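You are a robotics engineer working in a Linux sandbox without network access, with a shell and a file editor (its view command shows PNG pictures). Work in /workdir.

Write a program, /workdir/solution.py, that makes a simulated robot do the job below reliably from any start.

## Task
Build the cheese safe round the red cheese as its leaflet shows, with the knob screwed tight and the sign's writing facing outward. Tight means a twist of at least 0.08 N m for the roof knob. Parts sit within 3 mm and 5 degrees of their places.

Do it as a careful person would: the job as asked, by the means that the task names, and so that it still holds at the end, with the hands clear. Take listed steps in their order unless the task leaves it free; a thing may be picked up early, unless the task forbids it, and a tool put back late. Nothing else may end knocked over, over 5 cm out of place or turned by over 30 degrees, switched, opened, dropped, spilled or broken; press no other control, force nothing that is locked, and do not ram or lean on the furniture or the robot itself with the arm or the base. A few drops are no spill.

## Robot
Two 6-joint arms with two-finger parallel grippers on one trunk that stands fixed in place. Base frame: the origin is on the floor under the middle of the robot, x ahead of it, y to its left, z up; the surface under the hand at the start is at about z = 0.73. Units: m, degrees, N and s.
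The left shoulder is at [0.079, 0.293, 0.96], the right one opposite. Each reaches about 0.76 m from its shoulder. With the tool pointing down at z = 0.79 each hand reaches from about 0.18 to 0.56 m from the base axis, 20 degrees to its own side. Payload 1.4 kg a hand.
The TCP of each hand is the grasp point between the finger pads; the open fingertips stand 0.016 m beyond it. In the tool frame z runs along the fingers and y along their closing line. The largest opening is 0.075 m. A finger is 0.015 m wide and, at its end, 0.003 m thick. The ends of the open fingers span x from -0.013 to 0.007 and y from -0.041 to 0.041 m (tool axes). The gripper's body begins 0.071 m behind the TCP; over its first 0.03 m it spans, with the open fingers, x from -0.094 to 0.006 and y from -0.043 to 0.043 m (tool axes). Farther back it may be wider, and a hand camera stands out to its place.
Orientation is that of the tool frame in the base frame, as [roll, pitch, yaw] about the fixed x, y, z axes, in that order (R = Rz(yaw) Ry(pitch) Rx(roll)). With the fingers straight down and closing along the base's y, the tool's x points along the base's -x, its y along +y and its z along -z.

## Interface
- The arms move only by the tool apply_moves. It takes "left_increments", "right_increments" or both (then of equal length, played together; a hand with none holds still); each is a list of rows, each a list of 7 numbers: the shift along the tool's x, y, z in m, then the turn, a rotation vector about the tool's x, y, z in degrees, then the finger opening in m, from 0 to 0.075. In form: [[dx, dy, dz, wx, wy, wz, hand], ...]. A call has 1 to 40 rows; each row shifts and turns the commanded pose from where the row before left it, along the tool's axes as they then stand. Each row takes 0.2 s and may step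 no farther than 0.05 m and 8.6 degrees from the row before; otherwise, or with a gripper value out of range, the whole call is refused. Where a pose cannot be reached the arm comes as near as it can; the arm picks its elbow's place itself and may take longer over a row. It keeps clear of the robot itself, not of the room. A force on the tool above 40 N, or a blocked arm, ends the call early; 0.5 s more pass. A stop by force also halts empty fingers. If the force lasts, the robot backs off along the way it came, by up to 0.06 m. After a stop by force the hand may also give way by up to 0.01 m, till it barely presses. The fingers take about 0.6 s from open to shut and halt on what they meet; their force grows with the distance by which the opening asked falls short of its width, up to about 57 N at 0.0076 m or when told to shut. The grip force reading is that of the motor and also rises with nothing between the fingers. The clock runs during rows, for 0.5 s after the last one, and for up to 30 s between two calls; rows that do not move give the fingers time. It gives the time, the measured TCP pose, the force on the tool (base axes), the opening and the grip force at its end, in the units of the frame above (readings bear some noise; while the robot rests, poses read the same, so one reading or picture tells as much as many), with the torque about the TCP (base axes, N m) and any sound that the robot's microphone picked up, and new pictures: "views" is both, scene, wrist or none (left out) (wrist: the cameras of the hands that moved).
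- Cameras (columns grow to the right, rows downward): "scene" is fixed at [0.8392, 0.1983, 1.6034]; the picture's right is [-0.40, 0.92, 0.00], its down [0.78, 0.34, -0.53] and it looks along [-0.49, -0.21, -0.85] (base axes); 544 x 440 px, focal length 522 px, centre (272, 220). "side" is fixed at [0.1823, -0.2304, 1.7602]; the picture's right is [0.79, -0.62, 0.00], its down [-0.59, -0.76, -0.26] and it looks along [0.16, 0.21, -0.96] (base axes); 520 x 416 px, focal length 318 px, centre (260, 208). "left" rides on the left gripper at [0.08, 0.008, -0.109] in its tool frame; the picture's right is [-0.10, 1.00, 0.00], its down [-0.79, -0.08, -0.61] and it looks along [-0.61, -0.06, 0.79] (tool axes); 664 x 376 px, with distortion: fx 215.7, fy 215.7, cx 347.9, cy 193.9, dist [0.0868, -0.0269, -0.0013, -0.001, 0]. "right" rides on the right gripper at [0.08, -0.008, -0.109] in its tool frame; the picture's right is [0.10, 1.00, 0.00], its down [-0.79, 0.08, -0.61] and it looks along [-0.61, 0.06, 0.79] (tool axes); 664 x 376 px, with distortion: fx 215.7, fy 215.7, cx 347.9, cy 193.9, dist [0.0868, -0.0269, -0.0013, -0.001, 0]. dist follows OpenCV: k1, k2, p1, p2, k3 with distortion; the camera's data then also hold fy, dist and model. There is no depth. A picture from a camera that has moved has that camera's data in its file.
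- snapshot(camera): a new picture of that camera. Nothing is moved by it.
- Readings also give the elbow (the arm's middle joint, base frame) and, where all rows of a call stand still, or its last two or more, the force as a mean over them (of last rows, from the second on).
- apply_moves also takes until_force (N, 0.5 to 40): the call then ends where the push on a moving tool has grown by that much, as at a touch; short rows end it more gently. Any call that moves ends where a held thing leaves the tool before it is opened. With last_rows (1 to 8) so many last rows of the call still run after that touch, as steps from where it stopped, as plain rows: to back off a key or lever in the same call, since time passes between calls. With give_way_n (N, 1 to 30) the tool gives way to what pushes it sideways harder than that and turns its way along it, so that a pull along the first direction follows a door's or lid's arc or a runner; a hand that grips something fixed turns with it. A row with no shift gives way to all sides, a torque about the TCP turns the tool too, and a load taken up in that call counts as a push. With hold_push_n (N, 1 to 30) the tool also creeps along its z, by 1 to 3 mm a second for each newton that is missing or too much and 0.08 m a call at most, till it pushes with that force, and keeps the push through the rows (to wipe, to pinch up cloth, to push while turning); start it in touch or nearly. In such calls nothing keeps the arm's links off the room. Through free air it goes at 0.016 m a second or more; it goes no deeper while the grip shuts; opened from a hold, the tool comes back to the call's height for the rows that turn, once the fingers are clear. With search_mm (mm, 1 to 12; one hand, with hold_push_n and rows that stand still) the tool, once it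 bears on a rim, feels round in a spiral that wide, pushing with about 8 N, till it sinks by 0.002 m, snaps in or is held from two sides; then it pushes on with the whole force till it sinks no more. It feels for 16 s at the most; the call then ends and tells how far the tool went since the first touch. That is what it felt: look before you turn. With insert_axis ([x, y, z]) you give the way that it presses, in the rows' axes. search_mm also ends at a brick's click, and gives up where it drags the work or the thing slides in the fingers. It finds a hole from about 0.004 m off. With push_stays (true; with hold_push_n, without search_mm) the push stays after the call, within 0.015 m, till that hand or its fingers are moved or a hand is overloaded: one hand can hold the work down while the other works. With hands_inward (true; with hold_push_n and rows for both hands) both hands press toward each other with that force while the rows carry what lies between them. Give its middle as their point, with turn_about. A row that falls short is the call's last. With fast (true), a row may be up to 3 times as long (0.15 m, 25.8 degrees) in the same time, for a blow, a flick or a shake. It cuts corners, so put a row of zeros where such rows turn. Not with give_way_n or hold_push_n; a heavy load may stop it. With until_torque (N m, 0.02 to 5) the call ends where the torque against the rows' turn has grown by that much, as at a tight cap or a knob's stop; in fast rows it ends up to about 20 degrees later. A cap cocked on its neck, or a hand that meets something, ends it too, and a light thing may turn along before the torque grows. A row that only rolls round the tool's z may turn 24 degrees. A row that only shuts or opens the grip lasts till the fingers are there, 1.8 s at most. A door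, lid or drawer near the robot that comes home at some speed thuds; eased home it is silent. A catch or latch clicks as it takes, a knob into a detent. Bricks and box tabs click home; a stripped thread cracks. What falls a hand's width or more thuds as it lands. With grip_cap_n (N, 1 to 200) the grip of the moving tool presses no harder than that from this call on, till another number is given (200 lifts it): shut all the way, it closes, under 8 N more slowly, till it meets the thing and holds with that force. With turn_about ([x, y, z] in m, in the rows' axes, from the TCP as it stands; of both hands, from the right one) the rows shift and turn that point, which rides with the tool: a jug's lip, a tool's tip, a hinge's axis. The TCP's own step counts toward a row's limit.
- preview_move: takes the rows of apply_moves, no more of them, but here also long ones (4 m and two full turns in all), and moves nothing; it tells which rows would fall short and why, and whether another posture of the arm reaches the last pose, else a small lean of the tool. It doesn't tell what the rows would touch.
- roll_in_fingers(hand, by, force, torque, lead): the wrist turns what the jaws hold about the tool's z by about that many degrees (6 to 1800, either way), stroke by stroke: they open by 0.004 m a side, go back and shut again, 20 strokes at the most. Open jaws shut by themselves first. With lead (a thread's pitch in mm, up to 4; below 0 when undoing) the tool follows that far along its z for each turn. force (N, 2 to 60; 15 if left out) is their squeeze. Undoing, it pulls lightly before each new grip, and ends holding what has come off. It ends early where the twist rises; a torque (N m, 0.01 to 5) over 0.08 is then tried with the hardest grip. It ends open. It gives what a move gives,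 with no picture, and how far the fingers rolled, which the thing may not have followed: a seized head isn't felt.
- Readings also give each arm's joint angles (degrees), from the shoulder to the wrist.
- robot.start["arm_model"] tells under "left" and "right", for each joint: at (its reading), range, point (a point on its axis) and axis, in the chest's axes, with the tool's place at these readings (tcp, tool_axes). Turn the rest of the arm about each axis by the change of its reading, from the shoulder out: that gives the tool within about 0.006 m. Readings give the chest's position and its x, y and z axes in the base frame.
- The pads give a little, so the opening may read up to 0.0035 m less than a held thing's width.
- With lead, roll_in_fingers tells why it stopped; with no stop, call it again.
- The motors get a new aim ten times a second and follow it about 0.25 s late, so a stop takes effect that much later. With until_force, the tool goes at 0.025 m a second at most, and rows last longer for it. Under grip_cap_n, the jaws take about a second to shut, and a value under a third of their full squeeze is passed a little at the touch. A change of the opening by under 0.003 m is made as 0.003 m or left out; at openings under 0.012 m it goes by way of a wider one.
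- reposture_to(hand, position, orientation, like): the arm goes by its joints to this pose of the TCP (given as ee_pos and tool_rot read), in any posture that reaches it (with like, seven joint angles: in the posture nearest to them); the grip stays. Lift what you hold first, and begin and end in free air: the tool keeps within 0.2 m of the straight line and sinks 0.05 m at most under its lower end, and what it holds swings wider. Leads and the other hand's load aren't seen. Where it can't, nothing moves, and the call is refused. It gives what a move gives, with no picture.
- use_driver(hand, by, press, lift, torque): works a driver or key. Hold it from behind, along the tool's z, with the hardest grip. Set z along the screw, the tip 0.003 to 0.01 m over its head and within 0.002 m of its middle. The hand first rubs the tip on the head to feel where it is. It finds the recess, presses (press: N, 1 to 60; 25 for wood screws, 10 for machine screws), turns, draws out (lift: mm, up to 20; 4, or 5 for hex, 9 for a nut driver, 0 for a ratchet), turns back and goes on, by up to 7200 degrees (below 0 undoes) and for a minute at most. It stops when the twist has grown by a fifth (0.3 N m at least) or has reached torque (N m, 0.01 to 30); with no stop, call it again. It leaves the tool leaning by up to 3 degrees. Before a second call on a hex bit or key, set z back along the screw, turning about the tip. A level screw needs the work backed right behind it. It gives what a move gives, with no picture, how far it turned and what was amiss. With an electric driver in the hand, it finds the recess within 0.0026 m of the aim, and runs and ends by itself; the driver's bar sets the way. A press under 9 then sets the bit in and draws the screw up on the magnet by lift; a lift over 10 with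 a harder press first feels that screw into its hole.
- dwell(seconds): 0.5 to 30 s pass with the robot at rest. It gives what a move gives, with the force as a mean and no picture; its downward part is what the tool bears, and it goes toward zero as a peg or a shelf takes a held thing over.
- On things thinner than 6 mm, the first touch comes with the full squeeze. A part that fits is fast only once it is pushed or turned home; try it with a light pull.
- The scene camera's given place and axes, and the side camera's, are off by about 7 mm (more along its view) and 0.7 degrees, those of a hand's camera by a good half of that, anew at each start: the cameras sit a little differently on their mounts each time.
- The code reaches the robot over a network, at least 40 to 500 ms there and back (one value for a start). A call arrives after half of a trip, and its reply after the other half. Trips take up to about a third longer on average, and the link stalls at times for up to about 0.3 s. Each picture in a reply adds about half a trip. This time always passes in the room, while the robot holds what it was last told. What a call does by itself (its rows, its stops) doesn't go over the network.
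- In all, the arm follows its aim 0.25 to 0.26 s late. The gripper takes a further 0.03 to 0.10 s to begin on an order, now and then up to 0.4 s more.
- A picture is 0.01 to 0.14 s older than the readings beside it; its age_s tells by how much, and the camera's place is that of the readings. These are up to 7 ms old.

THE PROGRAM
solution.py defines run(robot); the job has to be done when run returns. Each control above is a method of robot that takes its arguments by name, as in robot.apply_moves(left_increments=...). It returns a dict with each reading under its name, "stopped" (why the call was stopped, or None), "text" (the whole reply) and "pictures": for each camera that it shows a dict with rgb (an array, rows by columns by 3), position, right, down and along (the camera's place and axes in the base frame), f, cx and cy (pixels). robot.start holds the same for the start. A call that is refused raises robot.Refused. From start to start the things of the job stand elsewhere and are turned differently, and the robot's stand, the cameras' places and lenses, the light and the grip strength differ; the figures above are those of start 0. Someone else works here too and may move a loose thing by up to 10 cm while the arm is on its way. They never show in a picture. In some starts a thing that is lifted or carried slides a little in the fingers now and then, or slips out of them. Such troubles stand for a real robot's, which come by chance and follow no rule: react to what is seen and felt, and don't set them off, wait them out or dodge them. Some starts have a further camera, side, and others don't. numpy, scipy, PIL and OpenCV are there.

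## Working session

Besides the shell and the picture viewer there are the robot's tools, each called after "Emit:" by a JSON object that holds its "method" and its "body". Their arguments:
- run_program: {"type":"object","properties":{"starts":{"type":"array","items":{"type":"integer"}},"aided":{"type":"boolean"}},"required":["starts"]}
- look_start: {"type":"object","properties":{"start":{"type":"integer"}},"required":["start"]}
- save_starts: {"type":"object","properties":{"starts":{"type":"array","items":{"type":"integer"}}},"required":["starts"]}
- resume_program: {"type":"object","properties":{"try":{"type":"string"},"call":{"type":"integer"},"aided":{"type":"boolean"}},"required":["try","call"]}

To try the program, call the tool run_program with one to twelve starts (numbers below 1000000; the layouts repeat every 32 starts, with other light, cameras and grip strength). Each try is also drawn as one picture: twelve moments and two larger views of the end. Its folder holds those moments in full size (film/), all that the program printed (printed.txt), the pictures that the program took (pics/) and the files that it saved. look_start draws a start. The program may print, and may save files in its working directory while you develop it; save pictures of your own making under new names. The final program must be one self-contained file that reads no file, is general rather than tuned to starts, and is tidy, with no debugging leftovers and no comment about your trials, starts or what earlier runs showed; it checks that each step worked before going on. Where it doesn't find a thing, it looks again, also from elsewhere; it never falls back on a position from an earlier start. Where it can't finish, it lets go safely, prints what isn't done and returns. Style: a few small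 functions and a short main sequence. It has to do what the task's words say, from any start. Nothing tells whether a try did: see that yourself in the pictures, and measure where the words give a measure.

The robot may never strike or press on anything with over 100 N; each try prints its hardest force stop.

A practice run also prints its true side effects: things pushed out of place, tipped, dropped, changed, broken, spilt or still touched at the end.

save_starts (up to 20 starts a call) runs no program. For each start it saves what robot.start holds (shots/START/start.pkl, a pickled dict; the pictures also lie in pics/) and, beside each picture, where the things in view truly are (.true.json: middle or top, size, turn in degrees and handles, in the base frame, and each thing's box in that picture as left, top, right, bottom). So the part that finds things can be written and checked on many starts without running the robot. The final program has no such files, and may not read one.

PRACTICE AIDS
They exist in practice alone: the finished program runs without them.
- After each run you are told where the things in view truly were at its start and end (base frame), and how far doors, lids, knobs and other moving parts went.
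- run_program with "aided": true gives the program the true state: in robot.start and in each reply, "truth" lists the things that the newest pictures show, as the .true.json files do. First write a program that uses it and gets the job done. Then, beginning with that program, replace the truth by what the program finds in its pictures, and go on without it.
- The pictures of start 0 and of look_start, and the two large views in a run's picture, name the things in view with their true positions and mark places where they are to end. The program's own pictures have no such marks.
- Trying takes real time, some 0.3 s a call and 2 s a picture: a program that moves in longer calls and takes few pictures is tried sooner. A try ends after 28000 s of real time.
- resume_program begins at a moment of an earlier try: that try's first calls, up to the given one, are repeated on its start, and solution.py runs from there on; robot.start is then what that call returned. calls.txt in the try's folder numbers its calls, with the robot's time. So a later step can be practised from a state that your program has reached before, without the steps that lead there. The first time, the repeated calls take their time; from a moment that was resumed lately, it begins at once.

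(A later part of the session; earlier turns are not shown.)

```bash
cd /workdir && cat src/e_bench.py src/f_hands.py
```

```text
# ---------------------------------------------------------------- looking

class Bench:
    """The arms, and what is known of the things on the table."""

    def __init__(self, robot):
        self.robot = robot
        self.left, self.right = self.arms = Arm(robot, 'left'), Arm(robot, 'right')
        self.board, self.base = Part('board', BENCH, at()), Part('base', BASE, at())
        self.posts = [Part('post', POST, at(70, 133 + 58 * k, 28, yaw), .3, sunk=15) for k, yaw in enumerate((180, -90, 0, -90))]
        self.screens = [Part('screen', SCREEN, at(-32 - 46 * k, 252, 13), .2, sunk=17) for k in range(4)]
        self.roof = Part('roof', ROOF, at(30, -218, 21.4), 1.8)
        self.sign = Part('sign', SIGN, at(-175, 117, 12), .3, sunk=10)
        self.dish = Part('dish', DISH, weight=.6, wobble=3, slack=2.4)
        self.cheese = Part('cheese', CHEESE, weight=1, squeeze=4.5, wobble=8, slack=2)
        self.knob = Part('knob', KNOB, weight=.1, squeeze=20, rests=[at(), tipped(69)])
        self.parts = [self.board, self.base, self.dish, self.cheese, *self.posts, *self.screens, self.roof, self.knob, self.sign]
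        self.safe = [self.base]

    def other(self, arm):
        return self.right if arm is self.left else self.left

    def nearest(self, part):
        """The arms, that with the nearer shoulder first."""
        return sorted(self.arms, key=lambda arm: norm(arm.shoulder() - part.pose[:3, 3]))

    def shapes(self, test=lambda part: True):
        return [(part.solids, part.pose) for part in self.parts if part.pose is not None and test(part)]

    def hands(self):
        return [arm.shape() for arm in self.arms]

    def all_but(self, *parts):
        return self.hands() + self.shapes(lambda p: p not in parts)

    def picture(self, arm):
        return View(self.robot.snapshot(camera=arm.side)['pictures'][arm.side], arm.camera())

    def look(self, arm, view=None):
        """Takes a picture and finds the camera's true pose in it from the landmarks."""
        view = view or self.picture(arm)
        marks, others = self.shapes(lambda p: p.landmark), self.shapes(lambda p: not p.landmark) + self.hands()
        doubt = arm.expect(arm.camera)[1] + np.diag(spread(.7, .2) ** 2)
        fit = Fit([view], marks, others, view.camera, doubt * 2)
        view.located = fit.match > .3 and fit.count > 60
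        if view.located:
            arm.learn(arm.camera, view.camera @ inv(twist(fit.twist)), fit.information)
        view.camera = arm.camera()
        return view

    def seat_camera(self, arm, view):
        """Finds from the fingers' outline how the camera sits on the hand."""
        def seat(errors):
            return arm.mount @ twist(errors[arm.SEAT])
        view.camera = arm.camera()
        fit = Fit([view], [arm.shape()], [], view.camera, arm.expect(seat)[1] + np.diag(spread(.5, .05) ** 2), 3)
        if fit.match > .35:
            arm.learn(seat, seat(arm.errors) @ inv(twist(fit.twist)), fit.information / 4)
        view.camera = arm.camera()

    def find_board(self, arm):
        """Roughly, by its green; then by its edges. Tells whether it was found."""
        view = self.picture(arm)
        self.seat_camera(arm, view)
        colour = tint(cv2.blur(view.rgb, (3, 3)))
        green = np.where((colour[..., 0] < -.06) & (colour[..., 1] > .08), 1, -1).astype(np.float32)
        grid = np.mgrid[:len(green):4, :green.shape[1]:4][::-1].transpose(1, 2, 0).astype(float)
        hidden = cast(self.hands(), view.camera[:3, 3], view.rays(grid.reshape(-1, 2)))[1].reshape(grid.shape[:2]) >= 0
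        green *= cv2.resize((~hidden & view.shows(grid)).astype(np.float32), green.shape[::-1])
        spots = np.mgrid[-255:165:12, -380:400:12, 10:11].reshape(3, -1).T
        seen = cast(self.shapes(), view.camera[:3, 3], unit(spots - view.camera[:3, 3]))[3]
        expected = np.where(seen[:, 1] > seen[:, 0], 1, -.6)
        local, root = apply(inv(view.camera), spots), np.linalg.cholesky(arm.expect(arm.camera)[1])

        def score(steps, stage):
            twists = steps @ root.T
            points = (local - twists[:, None, :3]) @ Rotation.from_rotvec(twists[:, 3:]).as_matrix()
            soft = cv2.GaussianBlur(green, (0, 0), 1 + 10 * .7 ** stage)
            values = cv2.remap(soft, view.project(points).astype(np.float32), None, cv2.INTER_LINEAR)
            return (values * expected).mean(1) - .001 * (steps ** 2).sum(1)
        view.camera = view.camera @ twist(root @ best_of(score, 6, 12, 500))
        pivot = pose(place=(-50, 0, 10))
        fit = Fit([view], self.shapes(), [(arm.shape()[0], view.camera @ inv(arm.camera()) @ arm.tool())], pivot, spread(5, 1.5))
        if fit.match > .42 and fit.count > 200:
            arm.learn(arm.camera, inv(fit.move) @ view.camera, np.diag(spread(1.5, .3) ** -2))
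            view.camera = arm.camera()
            return self.look(arm, view).located
        return False

    def patches(self, view, part):
        """The likeliest places on the table where the picture shows the part's colour, each with its strength."""
        spots = np.mgrid[-260:140:3, -480:480:3, 0:1][..., 0].transpose(1, 2, 0) + [0, 0, 10 + .6 * np.ptp(part.corners, axis=0).min()]
        pixels, eye, own = view.pixels(spots), view.camera[:3, 3], tint(part.solids[0].colour)
        _, which, _, known = [a.reshape(*spots.shape[:2], -1) for a in cast(self.all_but(part), eye, unit(spots.reshape(-1, 3) - eye))]
        seen, colour = view.shows(pixels) & ~np.isin(which[..., 0], (0, 1)), tint(sample(view.rgb, pixels))
        board = colour[seen & (known == GREEN).all(-1)]
        if len(board) < 100:
            return
        miss = (colour - np.median(board, 0) - .85 * (own - tint(np.array(GREEN)))) / [.05 + .2 * own[0], .06, .4]
        like = np.exp(-.5 * (miss ** 2).sum(-1)) * seen * (norm((tint(known) - own)[..., :2], axis=-1) > .1)
        size = max(solid.radius for solid in part.solids) / 6
        blobs = cv2.GaussianBlur(like, (0, 0), size) - cv2.GaussianBlur(like, (0, 0), 3 * size)
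        for _ in range(3):
            k = np.unravel_index(blobs.argmax(), blobs.shape)
            if blobs[k] > .15:
                yield spots[k], blobs[k]
            blobs[norm(spots - spots[k], axis=-1) < 12 * size] = 0

    def supports(self, part, x, y):
        """The heights of what lies under this place or just beside it."""
        scene = self.shapes(lambda p: p is not part)
        return {round(500 - cast(scene, np.array([x + d, y + d, 500]), DOWN[None])[0].clip(0, 500)[0]) for d in (-6, 6)}

    def guesses(self, view, part):
        """Poses in which the part may lie where the picture shows its colour, each with a bonus."""
        turns = [at(yaw=yaw) @ rest for rest in part.rests for yaw in range(0, 360 if tilt(rest) else 1, 30)]
        for spot, strength in self.patches(view, part):
            for z in self.supports(part, *spot[:2]):
                for turn in turns:
                    yield part.resting(turn, *spot[:2], z), strength - .04 * (tilt(turn) > 0)

    def search(self, view, part, hints):
        """Searches the picture for a part, at these poses and wherever its colour shows. Tells whether it was found."""
        best, most, others = None, .8, self.all_but(part)
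        doubt = spread([7, 7, .4 * part.wobble], [part.wobble, part.wobble, 12])
        for guess, bonus in [(T, .3) for T in hints] + list(self.guesses(view, part)):
            fit = Fit([view], [(part.solids, guess)], others, at(*apply(guess, part.middle)), doubt, 2)
            merit = fit.match * fit.count / (fit.count + 12) + bonus
            if merit > most:
                best, most = fit.move @ guess, merit
        part.pose = best
        log('search', part.name, 'merit %.2f' % most, best is not None and (best[:3, 3], tilt(best), off(part)))
        return best is not None

    def refit(self, view, parts, doubt, least=.3, shifts=((0, 0),)):
        """Fits parts that move as one to a picture, from each of these shifts on. Gives the best fit, or None."""
        frame = at(*apply(parts[0].pose, parts[0].middle))
        fits = [(Fit([view], [(p.solids, T @ p.pose) for p in parts], self.all_but(*parts), T @ frame, doubt, 2.5), T)
                for T in (at(*shift) for shift in shifts)]
        fit, T = max(fits, key=lambda pair: pair[0].match * pair[0].count)
        if fit.match < least:
            return None
        for part in parts:
            part.pose = fit.move @ T @ part.pose
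        return fit

    def sees(self, view, part):
        """Tells whether the part is still about where it was, and notes where exactly."""
        doubt = spread([1, 1, .3], .5) if part.landmark else spread([4, 4, 3], [part.wobble, part.wobble, 5])
        return self.refit(view, [part], doubt, .45) is not None

    def follow(self, views, arm):
        """Fits what the arm holds to pictures, also where it has slid down or turned in the fingers."""
        part, tool = arm.held, arm.tool()
        upright, sinking, turning = at(*tool[:3, 3]), spread([.8, .8, 2.5], .6), spread([3, .7, 3], [.7, 5, 1])
        guesses = [(drop, upright, sinking) for drop in (0, 5, 11, 18)] + [(drop, tool, turning) for drop in (0, 8)]
        best, found = None, None
        for drop, frame, doubt in guesses:
            guess = raised(part.pose, -drop)
            fit = Fit(views, [(part.solids, guess)], self.all_but(part), frame, doubt, 2.5)
            if best is None or (fit.match > max(best.match + .02, .55) and fit.match * fit.count > 1.05 * best.match * best.count):
                best, found = fit, fit.move @ guess
        if best.match > .4 and best.count > 30:
            part.pose, part.grip = found, inv(tool) @ found
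        return best.match

    def watch(self, arm):
        """Brings the poses of the safe and of what the arm holds up to date, by the cameras of both hands."""
        own = self.look(arm)
        self.refit(own, self.safe, spread([.7, .7, .1], [.05, .05, .3]))
        side = self.look(self.other(arm))
        fit = Fit([side], self.shapes(lambda p: p in self.safe), self.all_but(*self.safe), self.base.pose, spread(1, .3), 2.5)
        side.camera = inv(fit.move) @ side.camera
        self.follow([own, side] if fit.match > .3 else [own], arm)

    def room(self, arm, tool, opening=None, but=()):
        """How clear the hand, with what it holds, would be of the things on the table."""
        ours = [(hand_shape(round(arm.width if opening is None else opening)), tool)]
        if arm.held:
            ours.append((arm.held.solids, tool @ arm.held.grip))
        return clearance(ours, self.shapes(lambda p: p is not arm.held and p not in but))

    def rooms(self, arm, q):
        """The tool's place over the table, and its room from the things, from the other hand and from the arm's limits."""
        tool, opening = arm.true_chain(q)[0], round(arm.width if arm.held else arm.opening)
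        apart = clearance([(hand_shape(opening), tool)], [self.other(arm).shape()], 65) - 40
        return tool[:2, 3], np.array([self.room(arm, tool, opening), apart, 25 if arm.margin(q) > -1 else -25])

    def ways(self, arm, start, goal):
        """Lists of poses from the start to the goal: direct, then ever higher, then with the fingers drawn back first."""
        yield [goal]
        for back in (0, 14):
            for height in range(100, 310, 30):
                up, down = ([T] * (back > 0) + [arm.within_reach(raised(T, z - T[2, 3])) for z in np.arange(height, T[2, 3] + 10, -30)[::-1]]
                            for T in (start @ at(z=-back), goal @ at(z=-back)))
                if up or down:
                    yield [T for T in up + up[-1:] + down[-1:] + down[::-1] if T is not None and arm.ease(T) > 0] + [goal]

    def spare(self, arm, commands, ends, floor):
        """The least room along the commands beyond what is needed, which grows with the distance from the ends."""
        q, least = arm.q, 0
        for A, B in zip([arm.command] + commands, commands):
            for command in line(A, B, 12):
                q = arm.settle(arm.chain, command, q)
                place, room = self.rooms(arm, q)
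                needed = np.min([there - 2.5 + .3 * norm(place - end) for end, there in ends], 0).clip(max=[18, 0, 0])
                least = min(least, (room - needed).min(), 0 if (room > needed.clip(max=4)).all() else floor)
                if least <= floor:
                    return least
        return least

    def travel(self, arm, goal):
        """Goes to the goal by the first way that is well clear of the things, the other hand and the trunk."""
        end = None if goal is None else arm.joints_for(goal, 0)
        if end is None:
            raise Failed('the %s arm cannot reach' % arm.side)
        ends = [self.rooms(arm, q) for q in (arm.settle(arm.chain, arm.command, arm.q), end + arm.bend(end))]
        best, most = None, -14
        for way in self.ways(arm, arm.aimed(), goal):
            commands = arm.route(way, 32)
            spare = self.spare(arm, commands, ends, most)
            if spare > most:
                best, most = commands, spare
            if most >= 0:
                break
        log('travel', arm.side, 'spare %.1f' % most, best and len(best))
        if best is None:
            raise Failed('no clear way for the %s arm' % arm.side)
        arm.play(best)


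# ---------------------------------------------------------------- handling

SPIRAL = [(0, 0)] * 2 + [(.45 * k ** .5 * np.cos(2.4 * k), .45 * k ** .5 * np.sin(2.4 * k)) for k in range(1, 44)]
VIEWPOINTS = [(-190, -260), (-190, 130), (-190, -60), (-60, 190), (-60, -330), (-170, 300), (-40, -100), (-170, -400)]
ROUND = range(0, 360, 30)


def stand_by(bench, arm, *busy):
    """Puts the arm aside of these poses of the other hand, where its camera sees the safe."""
    x, y = bench.base.pose[:2, 3]
    aside = max([225] + [arm.sign * (T[1, 3] - y) + 215 for T in busy])
    goal = arm.within_reach(aim((x - 40, y + arm.sign * aside, 160), -30 * arm.sign, 35))
    if goal is None or norm(gap(arm.tool(), goal)[:3]) > 35:
        bench.travel(arm, goal)
    if arm.opening:
        arm.fingers(0)


def views(bench):
    """Pictures from where the hands are, then from elsewhere."""
    yield from map(bench.look, bench.arms)
    for x, y in VIEWPOINTS:
        arm = bench.left if y > 0 else bench.right
        goal = arm.within_reach(aim((x, y, 210), 0, 5))
        if goal is not None:
            if norm(gap(bench.other(arm).tool(), goal)[:2]) < 220:
                stand_by(bench, bench.other(arm), goal)
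            arm.opening = 75
            bench.travel(arm, goal)
            yield bench.look(arm)


def locate(bench, part):
    """Finds a part, be it where it was last seen, where it was taken from or anywhere else."""
    hints = [T for T in (part.pose, part.source) if T is not None]
    part.pose, part.landmark = None, False
    if not any(bench.search(view, part, hints) for view in views(bench)):
        raise Failed('the %s is not found' % part.name)


def find_safe(bench):
    """Finds the safe again, wherever it may have been pushed."""
    shifts = [(x, y) for x in (0, -20, 20, -45, 45) for y in (0, -20, 20, -45, 45)]
    for part in bench.safe:
        part.landmark = False
    for view in views(bench):
        fit = bench.refit(view, bench.safe, spread([6, 6, .1], [.05, .05, 4]), .5, shifts)
        if fit and fit.count > 200:
            break
    else:
        raise Failed('the base is not found')
    for part in bench.safe:
        part.landmark = True
    log('base', show(gap(at(), bench.base.pose)), truth('base'))


def best_grip(bench, arms, part, grips, seats, opening, rise):
    """The arm (rather the first), the tool pose in the part's frame and the seat that are easiest to reach and most clear."""
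    known = {}

    def merit(arm, T, rise):
        key = arm.side, rise, (T.round(2) + 0).tobytes()
        if key not in known:
            ease = min(arm.ease(T), arm.ease(raised(T, rise)))
            room = bench.room(arm, T, opening, [part]) if ease > 6 else -1
            known[key] = min(ease, 16) + 2 * min(room, 10) - .1 * abs(180 - tilt(T)) if room > 1.5 else -99
        return known[key]
    best, least = None, -99
    for arm in arms:
        for grip in grips:
            here = merit(arm, part.pose @ grip, 40)
            for seat in seats if here > least else ():
                there = merit(arm, seat @ grip, rise)
                both = min(here, there) + .01 * (here + there) - 1e-3 * np.degrees(norm(gap(part.pose, seat)[3:]))
                if both > least and there > -99:
                    best, least = (arm, grip, seat), both
        least += 8 * (best is not None)
    log('grip', part.name, *(best[0].side, best[1][:3, 3].round(), 'lean %.0f' % (180 - tilt(best[1])), 'head %.0f %.0f' % tuple(np.degrees(np.arctan2(-(T @ best[1])[0, 1], (T @ best[1])[1, 1])) for T in (part.pose, best[2])), 'merit %.0f' % (least - 8 * (len(arms) - list(arms).index(best[0])))) if best else ())
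    return best


def close_in(bench, arm, goal, within=1.2):
    """Brings the tool to the goal in free air, and checks it in a picture."""
    arm.slide(goal)
    arm.steady()
    view = bench.look(arm)
    if norm(gap(arm.tool(), goal)[:3]) > within:
        arm.correct(goal)
    return view


def pick(bench, arm, part, grip, width):
    """Grips the part, which is that wide, with the tool at this pose in its frame, and lifts it."""
    arm.opening = min(width + 20, 75)
    for _ in range(3):
        hover = raised(part.pose @ grip, 40)
        bench.travel(arm, hover)
        if not bench.sees(bench.look(arm), part):
            part.landmark = False
            raise Failed('the %s is not where it was' % part.name)
        log('hover', part.name, show(gap(hover, raised(part.pose @ grip, 40))), off(part))
        if norm(gap(hover, part.pose @ grip)[:2]) < 5:
            break
    close_in(bench, arm, part.pose @ grip)
    arm.fingers(0, grip_cap_n=part.squeeze)
    log('gripped', part.name, arm.width)
    if not max(width - 4, 1) < arm.width < width + 4:
        part.landmark = False
        raise Failed('the fingers missed the ' + part.name)
    bench.look(arm)
    arm.held, part.landmark, part.source, part.width = part, False, part.pose, arm.width
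    part.grip = inv(arm.tool()) @ part.pose
    arm.slide(raised(arm.aimed(), 35), pace=6)
    bench.follow([bench.look(arm)], arm)


def holding(arm, place, force=0):
    """The command that keeps the held part at this pose while it presses down with that force."""
    return arm.pressing(place @ inv(arm.held.grip), force * DOWN, place[:3, 3])


def hop(arm, mouth, stir):
    """Lifts the held part clear and sets it down at this pose, stirring by that much. Gives how far it sank in."""
    low, force = raised(mouth, -3), 3 if stir else 1.5
    top, touch, end = holding(arm, raised(mouth, 11)), holding(arm, low), holding(arm, low, force)
    circle = [holding(arm, at(stir * np.cos(a), stir * np.sin(a)) @ low, force) for a in np.arange(0, 7, 1.2) if stir]
    arm.play(line(arm.command, top, 8) + arm.shake_out(top) + line(top, touch, 3) + line(touch, end, 4) + circle + [end])
    log('hop', show(gap(mouth, arm.held.pose)))
    return mouth[2, 3] - arm.held.pose[2, 3]


def press_home(arm, home):
    """Slides the held part down to this pose, presses and eases off. Gives how far above it the part stays."""
    way = [holding(arm, T, 3) for T in line(arm.held.pose, home, 5)]
    arm.play(line(arm.command, way[0], 5) + way[1:] + line(way[-1], holding(arm, home, 5), 6))
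    short = arm.held.pose[2, 3] - home[2, 3]
    log('pressed', show(gap(home, arm.held.pose)), off(arm.held))
    arm.play(line(arm.command, holding(arm, raised(home, short), 1), 10))
    return short


def insert(bench, arm, host, seat, depth):
    """Hops round with the held part till it goes down into its seat, which is given in the host's frame and that deep."""
    part = arm.held
    bench.travel(arm, raised(host.pose @ seat, depth + 15) @ inv(part.grip))
    for k, (x, y) in enumerate(SPIRAL):
        if k in (0, 2) or k % 6 == 5:
            arm.play(line(arm.command, holding(arm, raised(host.pose @ seat, depth + 11)), 8))
            arm.steady()
            bench.watch(arm)
        sunk = hop(arm, host.pose @ at(x, y, depth) @ seat, 3 if depth else 0)
        if not depth or (sunk > 3 and press_home(arm, host.pose @ seat) < max(depth / 2, 4)):
            return
        if sunk > 3:
            arm.slide(raised(host.pose @ seat, depth + 11) @ inv(part.grip))
    raise Failed('the %s does not go in' % part.name)


def let_go(arm):
    """Opens the fingers and lifts the hand off."""
    arm.held = None
    arm.fingers(min(arm.width + 21, 75))
    rises = [raised(arm.tool(), rise) for rise in (45, 35)]
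    goal = next((T for T in rises if arm.ease(T) > 1), arm.within_reach(rises[1]))
    if goal is not None:
        arm.slide(goal)


def check_seated(bench, arm, part, host, seat):
    """Makes sure by a picture that the part is at its seat; one on the base then counts as a piece of the safe."""
    view = bench.look(arm)
    bench.refit(view, bench.safe, spread([2, 2, .1], [.05, .05, 1]))
    part.pose = home = host.pose @ seat
    fit = bench.refit(view, [part], spread([1.5, 1.5, 3], 1.5), .4)
    log('settled', part.name, fit and fit.match, show(gap(home, part.pose)), off(part))
    if not fit or norm(fit.twist[:2]) > part.slack or abs(fit.twist[2]) > 2.8 or norm(fit.twist[3:]) > np.radians(4.5):
        raise Failed('the %s is not seated' % part.name)
    part.landmark = True
    if host is bench.base:
        bench.safe.append(part)


def install(bench, part, arms, grips, width, seats, depth=0, host=None):
    """Takes the part to the easiest of the seats, which are that deep and given in the frame of the base or another host."""
    host = host or bench.base
    if not part.landmark:
        locate(bench, part)
    plan = best_grip(bench, arms, part, grips, [host.pose @ seat for seat in seats], min(width + 20, 75), depth + 16)
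    if plan is None:
        raise Awkward('no way to hold the ' + part.name)
    arm, grip, home = plan
    seat = inv(host.pose) @ home
    stand_by(bench, bench.other(arm), part.pose @ grip, home @ grip)
    pick(bench, arm, part, grip, width)
    insert(bench, arm, host, seat, depth)
    let_go(arm)
    check_seated(bench, arm, part, host, seat)


def free_hands(bench):
    """After a mishap: puts back what a hand still holds, and lifts the hands off."""
    for arm in bench.arms:
        if arm.held:
            with suppress(Failed):
                arm.fingers(0)
                arm.slide(arm.within_reach(raised(arm.tool(), 20)))
                arm.steady()
                insert(bench, arm, bench.board, arm.held.source, arm.held.sunk)
        with suppress(Failed):
            let_go(arm)
            arm.steady()
```

```bash
cd /workdir && cat src/g_steps.py src/h_main.py src/dev.py; cat sm.sh hl.sh res.sh build.sh
```

```text
# ---------------------------------------------------------------- the steps

TWIST = .15


def survey(bench):
    """Finds the board with both cameras, then the loose parts."""
    for arm in bench.arms:
        for x, y, z in ((-140, 170, 230), (-170, 120, 280), (-90, 200, 260), (-180, 220, 200)):
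            arm.move(aim((x, 30 + y * arm.sign, z), -15 * arm.sign, 15))
            if bench.find_board(arm):
                break
        else:
            raise Failed('the board is not found')
    for part in (bench.cheese, bench.dish, bench.knob):
        locate(bench, part)


def fit_dish(bench):
    grips = [at(yaw=yaw) @ aim((0, 36 * side, 11), 0, lean) @ at(z=-16) for lean in range(5, 41, 10) for side in (-1, 1) for yaw in ROUND]
    install(bench, bench.dish, bench.arms[::-1], grips, 4, [at(z=BASE_TOP, yaw=yaw) for yaw in ROUND], 5)


def fit_cheese(bench):
    grips = [aim((0, 0, 32), heading, lean) @ at(z=-6) for lean in range(-10, 41, 10) for heading in ROUND]
    install(bench, bench.cheese, bench.arms[::-1], grips, 55, [at(z=BASE_TOP + 4, yaw=yaw) for yaw in ROUND])


def drag(bench):
    """The shift of the base that lets the left arm reach all round it, and leaves room for the hand at its front."""
    arm, way = bench.left, unit(np.array([-.64, .77, 0]))
    probe = arm.within_reach(aim((-60, 100, 100), -20, 30))
    origin = arm.chain(arm.joints_for(probe))[0][:3, 3] - probe[:3, 3] - arm.pivots[0]
    far, most = origin + apply(bench.base.pose, [PITCH, -PITCH, 0]), 90 if origin[0] > 450 else 45
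    most -= bench.base.pose[:3, 3] @ way
    return next((s for s in np.arange(0, most, 5) if norm((far + s * way)[:2]) < 564 or far[0] + s * way[0] < 450), max(most, 0)) * way


def knob_grips():
    return [aim((0, 0, 21.5), heading, lean) @ at(z=-9) for lean in range(-30, 41, 10) for heading in ROUND]


def park_knob(bench):
    """Stands the knob upright where both arms reach it."""
    knob = bench.knob
    seats = [at(x, y, BOARD_TOP, yaw) for x in (-130, -170) for y in (-120, -160) for yaw in ROUND]
    install(bench, knob, bench.nearest(knob), knob_grips(), 31, seats, host=bench.board)
    knob.landmark = False


def make_room(bench):
    x, y = apply(inv(at(*drag(bench)) @ bench.base.pose), bench.knob.pose[:3, 3])[:2]
    if tilt(bench.knob.pose) > 20 or max(-x - 20, abs(y)) < 125:
        park_knob(bench)


def draw_base(bench):
    """Draws the base toward the left arm by a fingertip in a socket."""
    arm, base, shift = bench.left, bench.base, drag(bench)
    log('drag', shift)
    if norm(shift) < 15:
        return
    stand_by(bench, bench.right)
    arm.opening, way = 0, unit(shift)
    hooks = [aim((-PITCH, PITCH, BASE_TOP - 6), heading, lean) @ at(z=-16) for lean in range(5, 40, 5) for heading in (-45, -20)]
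    hook = base.pose @ best_grip(bench, [arm], base, hooks, [at(*shift) @ base.pose], 0, 25)[1]
    bench.travel(arm, raised(hook, 22))
    close_in(bench, arm, raised(hook, 18))
    arm.slide(hook, pace=4)
    pulls = [arm.pressing(T, 8 * way + 1.5 * DOWN, apply(T, [0, 0, 14])) for T in [hook] + line(hook, at(*shift) @ hook, 5)]
    arm.play(line(arm.command, pulls[0], 4) + pulls[1:])
    shift = apply(arm.tool(), [0, 0, 14]) - apply(hook, [0, 0, 14]) - 3 * way
    log('moved', shift)
    arm.play(line(arm.command, arm.pressing(at(*shift[:2]) @ hook), 8))
    arm.slide(raised(arm.aimed(), 30))
    for part in bench.safe:
        part.pose = at(*shift[:2]) @ part.pose
    bench.travel(arm, arm.within_reach(base.pose @ aim((0, 30, 150), -30, 15)))
    find_safe(bench)


def fit_post(bench, k):
    a, b = CORNERS[k]
    grips = [aim((0, 0, 74), heading, lean) for lean in range(10, 76, 5) for heading in (0, 90, 180, 270)]
    install(bench, bench.posts[k], bench.arms, grips, 23, [at(PITCH * a, PITCH * b, BASE_TOP, np.degrees(np.arctan2(b, a)) + 135)], TENON)


def fit_screen(bench, k):
    seats = [at(yaw=(0, -90, 90, 180)[k]) @ at(PITCH, 0, BASE_TOP, yaw) for yaw in (0, 180)]
    grips = [aim((0, -s * shift, 88), 90 * s, lean) for shift in (0, 18) for lean in range(10, 71, 5) for s in (-1, 1)]
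    install(bench, bench.screens[k], bench.arms, grips, 6, seats, POST_LENGTH)


def fit_roof(bench):
    grips = [aim((0, 0, 20.5), heading, lean) @ at(z=-11) for lean in range(5, 51, 5) for heading in (20, 40, 0)]
    install(bench, bench.roof, bench.arms[::-1], grips, 3.5, [at(z=POST_TOP)], 6.5)


def fit_knob(bench):
    seats = [at(z=POST_TOP + 18, yaw=yaw) for yaw in ROUND]
    try:
        install(bench, bench.knob, bench.nearest(bench.knob), knob_grips(), 31, seats, 7)
    except Awkward:
        park_knob(bench)
        install(bench, bench.knob, bench.nearest(bench.knob), knob_grips(), 31, seats, 7)


def sweep(bench, hub):
    """The arm, the lean and the widest run of headings, clockwise, at which a hand reaches this place."""
    best = None, 0, []
    for lean in range(15, 46, 5):
        for arm in bench.arms:
            run = [h for h in range(126, -127, -7) if arm.ease(aim(hub, h, lean)) > 8]
            run = max(np.split(run, np.flatnonzero(np.diff(run) < -7) + 1), key=len)
            if len(run) > len(best[2]) + 1:
                best = arm, lean, run
    return best


def swing(arm, hub, heading, lean):
    """Swings the open hand round the knob to this heading."""
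    now = heading_of(arm.tool())
    arm.play([arm.pressing(aim(hub, h, lean)) for h in np.linspace(now, heading, int(abs(heading - now) / 7.5) + 2)[1:]])


def stroke(bench, arm, hub, run, lean, look):
    """Grips the knob and turns it through this run of headings. Tells whether a rising twist ended the turn."""
    start = aim(hub, run[0], lean)
    swing(arm, hub, run[0], lean)
    arm.steady()
    if look:
        bench.look(arm)
    if norm(gap(arm.tool(), start)[:3]) > 2:
        arm.correct(start)
    arm.fingers(0, grip_cap_n=25)
    if abs(arm.width - 31) > 3:
        raise Failed('the fingers missed the knob')
    try:
        arm.play([arm.pressing(aim(hub, h, lean), 2 * DOWN, hub) for h in run], until_torque=TWIST)
        log('stroke', show(gap(aim(hub, run[-1], lean), arm.tool())), arm.reply[arm.side + '_moment'], arm.width)
        arm.play(line(arm.command, arm.pressing(aim(hub, run[-1], lean)), 8))
    except Stopped as stop:
        log('stroke stop', run[0] - heading_of(arm.tool()), arm.reply[arm.side + '_moment'], arm.width, off(bench.knob))
        if arm.width < 28:
            raise
    stiff = not arm.in_step
    arm.fingers(52)
    return stiff


def knob_height(bench, arm):
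    """How far the knob's foot is above the roof's underside, by the cameras of both hands."""
    arm.steady()
    for view in (bench.look(arm), bench.look(bench.other(arm))):
        bench.refit(view, bench.safe, spread([1, 1, .1], [.05, .05, 1]))
        bench.refit(view, [bench.knob], spread([.1, .1, 1.5], .1))
    log('stroke knob', (inv(bench.roof.pose) @ bench.knob.pose)[:3, 3], off(bench.knob), show(gap(at(), bench.base.pose)))
    return (inv(bench.roof.pose) @ bench.knob.pose)[2, 3]


def screw_knob(bench):
    """Turns the knob, stroke by stroke, till it is down on the roof and the twist has risen twice running."""
    height, stops = knob_height(bench, bench.left), 0
    hub = apply(bench.roof.pose, [0, 0, 23 + height])
    arm, lean, run = sweep(bench, hub)
    log('grip sweep', arm.side, lean, run[0], run[-1])
    bench.knob.landmark, arm.opening = False, 52
    stand_by(bench, bench.other(arm))
    over = aim(hub, run[len(run) // 2], lean)
    bench.travel(arm, arm.within_reach(raised(over, 35)))
    close_in(bench, arm, over)
    for k in range(OPT.get('strokes', 30)):
        stops = stops + 1 if stroke(bench, arm, apply(bench.roof.pose, [0, 0, 23 + height]), run, lean, k % 4 == 0) else 0
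        if stops or k % 4 == 3:
            height = knob_height(bench, arm)
        if stops > 1 and height < 14:
            break
    swing(arm, hub, run[len(run) // 2], lean)
    let_go(arm)
    if stops < 2 or height >= 14:
        raise Failed('the knob does not come tight')


def fit_sign(bench):
    """Holds the sign by its edges, so that its writing keeps facing the robot; if need be it first moves to a free rack."""
    sign, seats = bench.sign, [at(-89, 0, 22)]
    edges = [aim((0, 0, 37), 0, lean) @ at(z=-8) for lean in range(45, 66, 5)]
    try:
        install(bench, sign, bench.arms, edges, 51, seats, 12)
    except Awkward:
        faces = [aim((0, 0, 38), heading, lean) for lean in range(5, 71, 5) for heading in (-90, 90)]
        install(bench, sign, bench.arms, faces, 4, [at(-32, 252, 13)], 17, bench.board)
        sign.sunk = 17
        install(bench, sign, bench.arms, edges, 51, seats, 12)


def clear_hands(bench):
    for arm in bench.arms:
        with suppress(Failed):
            arm.opening = 75
            bench.travel(arm, arm.within_reach(aim((-140, 30 + 230 * arm.sign, 240), -15 * arm.sign, 15)))


STEPS = [('looking round', survey), ('dish', fit_dish), ('cheese', fit_cheese), ('making room', make_room),
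         ('drawing the base near', draw_base),
         *[('post %d' % (k + 1), fit_post, k) for k in range(4)],
         *[('screen %d' % (k + 1), fit_screen, k) for k in range(4)],
         ('roof', fit_roof), ('knob', fit_knob), ('screwing', screw_knob), ('sign', fit_sign)]


def attempt(bench, step, *details):
    """Does a step; after a mishap it frees the hands, looks for the safe and tries again. Tells whether it worked."""
    for tries in range(5):
        try:
            if tries and step is not survey:
                find_safe(bench)
            step(bench, *details)
            return True
        except (Failed, bench.robot.Refused) as trouble:
            print('Trouble: %s.' % trouble)
            log('trouble', trouble)
            free_hands(bench)
    return False


def run(robot):
    bench = Bench(robot)
    for k, (name, step, *details) in enumerate(STEPS):
        if not attempt(bench, step, *details):
            print('Not done: %s.' % ', '.join(name for name, *_ in STEPS[k:]))
            break
    clear_hands(bench)

# ======== development harness ========
import time as _time, pickle as _pickle, os as _os
np.set_printoptions(precision=2, suppress=True, linewidth=200)
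_LOG = open('dev.log', 'w'); _N = [0]; _T0 = _time.time(); _CALL = [0]; TRUTH = {}
def log(*a):
    print('[%d]' % _CALL[0], *a, file=_LOG); _LOG.flush()
def show(x): return np.r_[x[:3], np.degrees(x[3:])]
_fit_init = Fit.__init__
def _weights(view, shapes, others):
    E = Edges(view, shapes, others, 3)
    return E.pixels.astype(np.float32), nearest_edges(*E.scan(4), np.zeros(len(E.points)), 1)[1].astype(np.float32)
def _fit(self, views, tracked, others, frame, doubt, *a, **k):
    _fit_init(self, views, tracked, others, frame, doubt, *a, **k)
    import sys
    view = views[0]
    who = sys._getframe(1).f_code.co_name
    fr = sys._getframe(1)
    if who == '<listcomp>': fr = sys._getframe(2); who = fr.f_code.co_name
    p = fr.f_locals.get('part') or (fr.f_locals.get('parts') or [None])[0]; who += ':' + p.name if p is not None else ''
    if who.startswith('follow'): _FOL.append('%.2f/%d' % (self.match, self.count))
    if who.startswith(('follow', 'search')) or len(fr.f_locals.get('shifts', ())) > 1: return
    log('   fit', getattr(view, 'n', -1), who, 'm %.2f n %d s %.1f' % (self.match, self.count, self.surprise), show(self.twist))
    if hasattr(view, 'n') and DRAW:
        try:
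            view.marks.append((who, *_weights(view, [(s, self.move @ T) for s, T in tracked], others)))
            _pickle.dump(view.marks, open('m%03d.pkl' % view.n, 'wb'))
        except Exception as e: pass
Fit.__init__ = _fit
_FOL = []
DRAW = True; _TR = []
_picture = Bench.picture
def _pic(self, arm):
    view = _picture(self, arm); _N[0] += 1; view.n = _N[0]; view.marks = []
    if DRAW:
        cv2.imwrite('p%03d.png' % view.n, view.rgb[..., ::-1].astype(np.uint8))
        _pickle.dump(dict(lens=dict(f=view.f, dist=view.lens, cx=view.centre[0] + .4, cy=view.centre[1] + .4), side=arm.side, camera=view.camera, parts=[(p.name, p.pose, p.landmark, p.grip) for p in self.parts], hands=[(a.width, a.tool()) for a in self.arms], errors=arm.errors, doubt=arm.doubt, q=arm.q), open('s%03d.pkl' % view.n, 'wb'))
    log('picture', view.n, arm.side); _TR.append((view.n, [(t['name'], np.array(t['centre']) * 1000 - TRUTH.get('o', 0), t.get('yaw'), t.get('tilt')) for t in TRUTH.get('now', []) if 'centre' in t]))
    return view
Bench.picture = _pic
class _Robot:
    def __init__(s, r): s._r = r; s.start = r.start; s.Refused = r.Refused; s.note(r.start)
    def note(s, r):
        if 'truth' in r:
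            TRUTH['now'] = r['truth']
            for t in r['truth']:
                if t['name'] in ('roof knob', 'cheese dish', 'waxed cheese truckle'): TRUTH[t['name']] = t
            for t in r['truth']:
                if 'board' in t['name'] and 'o' not in TRUTH: TRUTH['o'] = np.array(t['centre']) * [1000, 1000, 0] + [45, -12, 730]
    def __getattr__(s, name):
        f = getattr(s._r, name)
        def g(**k):
            r = f(**k); _CALL[0] += 1; s.note(r)
            if name != 'snapshot' and 'text' in r:
                extra = [l for l in r['text'].split('\n') if not l.startswith(('time_s', 'left_', 'right_', 'chest', 'left joints allow', 'right joints allow', 'pictures', 'truth'))]
                if extra or r.get('stopped'): log('   !!', name, r.get('stopped'), [e for e in extra if e != r.get('stopped')])
            return r
        return g
def truth(name):
    return [(np.round(np.array(t['centre']) * 1000 - TRUTH.get('o', 0)).tolist(), t['yaw'], t['tilt']) for t in TRUTH.get('now', []) + [TRUTH[k] for k in ('roof knob', 'cheese dish', 'waxed cheese truckle') if k in TRUTH] if {'cheese': 'truckle', 'roof': 'safe roof'}.get(name, name) in t['name']]
_play = Arm.play
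def _p(self, commands, **o):
    try: _play(self, commands, **o)
    except Stopped: log('   !! stopped at', self.tool()[:3, 3], 'F', self.force); raise
    log(self.side, len(commands), 'rows', o or '', 'tool', self.tool()[:3, 3], 'lag', (self.reading - self.command)[:3, 3], 'F', self.force, 'w %.1f' % self.width, 't', self.reply['time_s'])
    _REC.append((self.side, self.q, self.settle(self.chain, self.command, self.q), self.force, self.reply[self.side + '_moment'], _CALL[0], self.errors, self.width, self.reply[self.side + '_grip_force']))
_REC = []
Arm.play = _p
_follow = Bench.follow
def _fol(self, views, arm):
    part = arm.held; before = part.pose; _FOL.clear(); m = _follow(self, views, arm)
    log('   follow', views[0].n, part.name, 'm %.2f' % m, show(gap(before, part.pose)), off(part), *_FOL)
    for view in views: mark(self, view, part)
    return m
Bench.follow = _fol
def mark(self, view, part):
    if not DRAW: return
    try:
        view.marks.append((part.name, *_weights(view, [(part.solids, part.pose)], self.all_but(part)))); _pickle.dump(view.marks, open('m%03d.pkl' % view.n, 'wb'))
    except Exception: pass
def off(part):
    c = np.vstack([s.corners for s in part.solids]); c = apply(part.pose, (c.min(0) + c.max(0)) / 2)
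    t = truth(part.name)
    if not t: return ''
    t = min(t, key=lambda t: norm(t[0] - c))
    return 'true-believed %s yaw %s tilt %s' % ((t[0] - c).round(1), t[1], t[2])
def _run(robot):
    import sys, types
    m = types.ModuleType('<run_path>'); m.__dict__.update(globals()); sys.modules['<run_path>'] = m
    first, last = OPT.get('first'), OPT.get('last')
    if OPT.get('resume'):
        bench, o, _CALL[0] = _pickle.load(open(OPT['resume'], 'rb')); TRUTH['o'] = o; TRUTH['fixed'] = True
        bench.robot = robot
        for a in bench.arms: a.robot = robot; a.in_step = getattr(a, 'in_step', True)
        for p, f in zip(bench.parts, Bench(_Start(OPT['resume'])).parts): p.__dict__.update({k: v for k, v in f.__dict__.items() if k not in ('pose', 'landmark', 'grip', 'width', 'source') or k not in p.__dict__})
    else: bench = Bench(robot)
    for name, step, *details in OPT.get('steps') or STEPS:
        if first and name != first: continue
        first = None
        log('=====', name, 'call', _CALL[0], 'real %.0f' % (_time.time() - _T0))
        bench.robot = bench.left.robot = bench.right.robot = None
        _pickle.dump((bench, TRUTH.get('o'), _CALL[0]), open('ck_%s.pkl' % name.replace(' ', '_'), 'wb'))
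        bench.robot = bench.left.robot = bench.right.robot = robot
        if name == last: break
        if not attempt(bench, step, *details): log('Failed', name); break
    if not last: log('===== clear'); clear_hands(bench)
def run(robot):
    try: _run(_Robot(robot))
    except Exception:
        import traceback; log(traceback.format_exc()); print(traceback.format_exc()[-600:])
    _pickle.dump(_REC, open('rec.pkl', 'wb')); _pickle.dump(_TR, open('truth.pkl', 'wb'))
    log('===== end real %.0f s cpu %.0f' % (_time.time() - _T0, _time.process_time()))

class _Start:
    def __init__(s, _): s.start = _pickle.load(open('/workdir/shots/0/start.pkl', 'rb'))
#!/bin/bash
# sm.sh run : one line per step
d=$(ls -d /workdir/runs/$1 /workdir/runs/$1* 2>/dev/null | head -1)
python3 - $d <<'P'
import sys,re
out='';hops=0
def r(s): return re.sub(r' +',' ',re.sub(r'(\.\d)\d+',r'\1',s)).replace('true-believed','tb').replace('[ ','[')
for l in open(sys.argv[1]+'/dev.log'):
    m=re.match(r'\[(\d+)\] (.*)',l)
    if not m: continue
    c,t=m[1],m[2].strip()
    if t.startswith('hop '): hops+=1; continue
    if hops and t.startswith(('pressed','settled','trouble','=====')): out+=' h%d'%hops; hops=0
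    if t.startswith('====='): out+='\n%s@%s'%(t[6:].split(' call')[0],c)
    elif t.startswith('pressed'): out+=' p%s'%r(t).split('[')[1].split()[2]
    elif t.startswith('settled'):
        v=r(t); g=v.split('[')[1].split(']')[0].split(); out+=' s%s(%s)'%(v.split()[2],' '.join(g[:3]))+(' tb'+v.split('tb ')[1].split(' yaw')[0]+'t'+v.split()[-1] if 'tb ' in v else '')
    elif t.startswith('trouble'): out+=' !!@%s %s;'%(c,t[8:60])
    elif t.startswith('stroke stop'): out+=' STOP'+r(t)[11:45]
    elif t.startswith('stroke knob'): out+=' k'+r(t).split('[')[1].split(']')[0].split()[2]
    elif t.startswith('stroke'): out+=' '+r(t).split('[')[2].split(']')[0].split()[-1].replace('0.','.')
    elif t.startswith('travel') and 'spare 0.0' not in t: out+=' T'+t.split()[3]
    elif t.startswith('follow') and abs(float(r(t).split('[')[1].split()[2]))>2.5: out+=' F%s:%s'%(t.split()[1],r(t).split('[')[1].split()[2])
print(out[1:])
P
#!/bin/bash
# hl.sh run [extra pattern] : highlights
d=$(ls -d /workdir/runs/$1 /workdir/runs/$1* 2>/dev/null | head -1)
grep -h "=====\|hop\|pressed\|settled\|!!\|moved\|base \[\|seated\|\] grip \|Failed\|Error\|search \|trouble${2:+\\|$2}" $d/dev.log | sed 's/ sd \[[^]]*\]//; s/  */ /g; s/\(\.[0-9]\)[0-9]*/\1/g; s/true-believed/tb/; s/np.float64//; s/array//' | cut -c1-${W:-130}
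#!/bin/bash
# res.sh run step [last step] : build for resuming; prints the call
d=$(ls -d /workdir/runs/$1 /workdir/runs/$1* 2>/dev/null | head -1); f=$d/ck_${2// /_}.pkl
echo -e "\nOPT = dict(resume='$f', first='$2', last='$3')" > /workdir/o.py
/workdir/build.sh o.py; grep "===== $2 call" $d/dev.log; basename $d
#!/bin/bash
# usage: build.sh [experiment file | final]
cd /workdir
if [ "$1" = final ]; then cat src/[a-h]_*.py > solution.py
else cat src/[a-h]_*.py $1 src/dev.py > solution.py; fi
python3 -m py_compile solution.py && wc -l solution.py
```

```bash
cd /workdir && for s in 24 16 31 13; do echo "--- $s"; ./sm.sh 024_start$s; done; ls runs/024_start31 | grep -v "^[pms][0-9]" ; cat pv.py
```

```text
--- 24
looking round@0
dish@11 h1 p-0.9 s0.9(-1.9 -0.3 0.0) tb[1. -0.6 -0.1]t0
cheese@34 h1 s0.8(-0.8 0.3 -2.6) tb[0.8 0.7 2.6]t0
making room@53
drawing the base near@53
post 1@53 h1 p-1.3 s0.8(3.7 2.0 0.4) tb[0.4 1.5 0.3]t0 !!@76 the post is not seated; h1 p-1.9 s0.8(4.2 2.5 0.7) tb[-0. 1.9 -0. ]t0 !!@108 the post is not seated; h3 p-2.1 s0.9(1.3 0.9 0.2) tb[-0.5 0.4 0.6]t0
post 2@146 h3 p-1.1 s0.7(-0.0 0.2 -0.3) tb[2.2 2.1 0.9]t0
post 3@174 h2 p-1.1 s0.8(0.1 0.2 0.) tb[1.1 1.5 0.9]t0
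post 4@197 F73:-2.6 h1 p9.8 h1 p9.7 h1 p-1.9 s0.6(-0.6 -1.1 -1.0) tb[0.5 1.8 1.4]t0
screen 1@231 h1 p-1.0 sNone(0. 0. 0.) tb[1. 1.9 -0.2]t0 !!@251 the screen is not seated; F91:-5.8 h2 p-1.4 s1.0(0.1 0.2 -0.0) tb[1.9 1.5 -0.2]t0
screen 2@283 h1 p8.9 s0.9(-0.2 -0.1 5.9) tb[-0.8 -0.3 4.2]t0 !!@305 the screen is not seated; F110:-4.3 h1 p-0.5 s0.9(-0.2 0.1 1.6) tb[-0.8 0.9 -1.4]t0
screen 3@339 h1 p-0.9 s0.9(-1.0 0.2 -1.4) tb[-0.1 1.8 1. ]t0
screen 4@361 h3 p8.2 s0.7(-0.1 -1.6 3.8) tb[1.1 6.2 5.4]t1 !!@388 the screen is not seated; F134:3.8 F135:-4.2 h2 p37.8 s0.6(0.6 0.0 0.1) tb[-3.1 9.9 63.9]t42
roof@420 h45 !!@514 the roof does not go in; F169:-4.8 h3 p2.8 s0.7(1.5 1.1 4.0) tb[0.6 0.8 0.4]t3 !!@556 the roof is not seated; h1 p2.6 s0.8(1.6 0.3 3.8) tb[-0.2 0.3 -0.4]t3 !!@587 the roof is not seated; h1 p2.4 s0.8(0.5 0.0 3.7) tb[-0.5 -0.3 0.7]t3 !!@618 the roof is not seated; h5 p2.8 s0.8(-0.1 1.6 3.6) tb[0.1 0.2 0.8]t3 !!@657 the roof is not seated;
clear@663
end real 1573 s cpu 272@665
--- 16
looking round@0
dish@7 h1 p-1.6 s0.8(-1.4 -0.8 -0.8) tb[-0.4 -0.2 0.8]t0
cheese@33 h1 s0.8(0.6 -1.2 -2.4) tb[-0.5 1.2 2.4]t0
making room@54
drawing the base near@54
post 1@67 h1 p-2.2 !!@87 stopped in row 8 (left hand): the force on the tool ; h1 p-3.6 s0.8(0.2 -0.0 0.6) tb[0. 0.1 0.1]t0
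post 2@123 T-6.6 h1 p-2. s0.6(-0.0 -0.5 -0.1) tb[-0.2 0.9 1. ]t0
post 3@144 h1 p-3.1 s0.7(0.3 0.6 -0.4) tb[-0.1 0.3 1. ]t0
post 4@166 F61:-5.1 h1 p7.9 h1 p7.5 h1 p8.1 h1 p7.9 h1 p7.4 s0.4(-0.4 2.3 0.5) tb[-1.5 0.1 14.9]t0
screen 1@208 h2 p-4.4 s1.0(0.1 -0.3 1.8) tb[0.5 0. -1.8]t0
screen 2@230 h1 p-5.2 s0.9(0.0 0.1 -0.2) tb[1.1 0.4 0.5]t0
screen 3@252 T-4.9 h1 p-2.5 s0.9(0.0 0.5 -1.0) tb[-2.5 1.9 1.2]t0
screen 4@274 h1 p-2.2 s0.7(-2.6 -0.7 1.5) tb[0.6 5.9 -1.4]t0
roof@295 h6 p-0.4 s0.8(-0.5 0.1 0.9) tb[-0.3 -0.9 -1.3]t0
knob@331 h2 p-1.2 s0.8(-0.4 -0.0 0.5) tb[-0.2 -0.2 -0.4]t0
screwing@355 k17.6 .0 .1 .0 .0 k15.9 .1 .0 .0 .1 k14.2 .0 .0 .0 .0 k12.3 .0 .4 .4 .4 k11.9 .4 .4 .4 .4 k12.0 STOP 118.7 [-0.0, 0.0, -0.0] 1.6 tb [- !!@518 stopped in row 19 (right hand): the held thing left ; k12.2 STOP 151.2 [-0.0, 0.0, 0.0] 0.0 tb [-5 !!@541 stopped in row 23 (right hand): the held thing left ; k12.2 .3 .3 .4 STOP 130.3 [0.0, 0.0, -0.0] 0.0 tb [-5 !!@582 stopped in row 20 (right hand): the held thing left ; k12.2 .3 .3 .3 STOP 125.1 [-0.0, 0.0, -0.0] 0.0 tb [- !!@623 stopped in row 19 (right hand): the held thing left ; k12.0 STOP 122.5 [-0.0, 0.1, -0.0] 4.6 tb [- !!@646 stopped in row 20 (right hand): the held thing left ;
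clear@652
end real 1499 s cpu 250@654
--- 31
looking round@0
dish@7 h1 p-2.2 s0.9(-1.0 -0.7 -0.4) tb[0.1 -0.3 0.5]t0
cheese@31 h1 s0.7(-0.1 -1.5 -0.5) tb[-0.9 -0.3 0.5]t0
making room@52
drawing the base near@52
post 1@65 h1 p-1.1 s0.8(-0.2 2.4 0.1) tb[0.2 2.8 0.7]t0
post 2@87 h4 p-0.9 s0.5(-0.3 -0.2 -0.1) tb[0.1 1.7 0.9]t0
post 3@115 h1 p-1.1 s0.7(0.1 0.0 -0.7) tb[-1.2 1.3 1.3]t0
post 4@137 F51:-2.9 h1 p-4.6 s0.5(0.8 1.1 -0.3) tb[-0.2 0.3 0.7]t0
screen 1@159 h1 p-3.3 s0.8(-0.0 0. -2.4) tb[-0. 1.9 2.3]t0
screen 2@180 h2 p-2.8 s0.7(-1.7 0.2 5.0) tb[-3.3 -1.2 -5.4]t0 !!@202 the screen is not seated; F74:-5.4 h1 p28.7 sNone(0. 0. 0.) tb[-2.1 -7.7 -33.3]t90 !!@233 the screen is not seated; !!@260 the screen is not found; !!@287 the screen is not found; !!@314 the screen is not found;
clear@320
end real 609 s cpu 148@322
--- 13
looking round@0
dish@15 h1 p-2.1 s0.8(-0.7 -1.3 -0.6) tb[-0.1 0.3 0.6]t0
cheese@38 h1 s0.8(-0.5 0.7 -2.5) tb[0.3 -0.6 2.6]t0
making room@60
drawing the base near@60
post 1@73 h1 p-1.6 s0.8(0.1 -0.3 0.1) tb[-0.1 0.5 0.5]t0
post 2@95 h2 p-1.0 s0.6(-0.3 0.1 -0.7) tb[-0.5 0.3 1.4]t0
post 3@117 h1 p-0.9 s0.7(-0.8 0.0 -0.6) tb[-0.7 0.4 1.2]t0
post 4@139 h1 p-0.2 s0.6(0.0 0.3 -0.9) tb[-1.3 -0.1 1.6]t0
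screen 1@161 h1 p-1.4 s0.9(-0.0 -0.0 -2.4) tb[-0.4 1.6 2.6]t0
screen 2@181 h1 p9.8 s0.8(1.0 1.6 5.5) tb[-8.3 1.2 5.3]t1 !!@203 the screen is not seated; h1 p8.0 s0.8(0.1 -0.3 8.0) tb[-8.4 1.4 2.8]t1 !!@234 the screen is not seated; h19 p47.6 h1 !!@299 stopped in row 22 (left hand): the arm was blocked; ; F102:-12.4 h6 p1.7 !!@351 the screen is not found; !!@378 the screen is not found;
clear@384
end real 917 s cpu 161@386
calls.txt
ck_cheese.pkl
ck_dish.pkl
ck_drawing_the_base_near.pkl
ck_looking_round.pkl
ck_making_room.pkl
ck_post_1.pkl
ck_post_2.pkl
ck_post_3.pkl
ck_post_4.pkl
ck_screen_1.pkl
ck_screen_2.pkl
dev.log
film
film.png
pics
printed.txt
rec.pkl
solution.py
truth.pkl
# viewer: pv.py rundir n1 n2 ... [-c cols] [-s scale] [-r crop] [-n (no marks)]
import sys,pickle,argparse,os,glob,cv2,numpy as np
p=argparse.ArgumentParser();p.add_argument('run');p.add_argument('n',nargs='+');p.add_argument('-c',type=int,default=2);p.add_argument('-s',type=float,default=1);p.add_argument('-r');p.add_argument('-x',action='store_true');p.add_argument('-o',default='/workdir/v/a.png')
a=p.parse_args()
run=a.run if os.path.isdir(a.run) else sorted(glob.glob('/workdir/runs/'+a.run+'*'))[0]
ns=[]
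for s in a.n:
    if '-' in s: x,y=map(int,s.split('-')); ns+=list(range(x,y+1))
    else: ns.append(int(s))
ims=[]
for n in ns:
    im=cv2.imread(f'{run}/p{n:03d}.png')
    if im is None: continue
    x0=y0=0
    if a.r: x0,y0,x1,y1=map(int,a.r.split(',')); im=im[y0:y1,x0:x1]
    im=cv2.resize(im,None,fx=a.s,fy=a.s,interpolation=cv2.INTER_CUBIC)
    f=f'{run}/m{n:03d}.pkl'
    if os.path.exists(f) and not a.x:
        last={}
        for who,px,w in pickle.load(open(f,'rb')): last[who]=(px,w)
        for who,(px,w) in last.items():
            for (u,v),k in zip(px,w):
                c=((0,255,0) if who.startswith('look') else (255,255,0)) if k>.15 else (255,0,255)
                u=int(round((u-x0+.5)*a.s-.5)); v=int(round((v-y0+.5)*a.s-.5))
                if 0<=u<im.shape[1] and 0<=v<im.shape[0]:
                    if a.s>=2: cv2.rectangle(im,(u,v),(u+1,v+1),c,-1)
                    else: im[v,u]=c
    cv2.putText(im,str(n),(3,14),0,.5,(0,255,255),1)
    ims.append(im)
while len(ims)%a.c: ims.append(0*ims[0])
cv2.imwrite(a.o,np.vstack([np.hstack(ims[k:k+a.c]) for k in range(0,len(ims),a.c)]))
```

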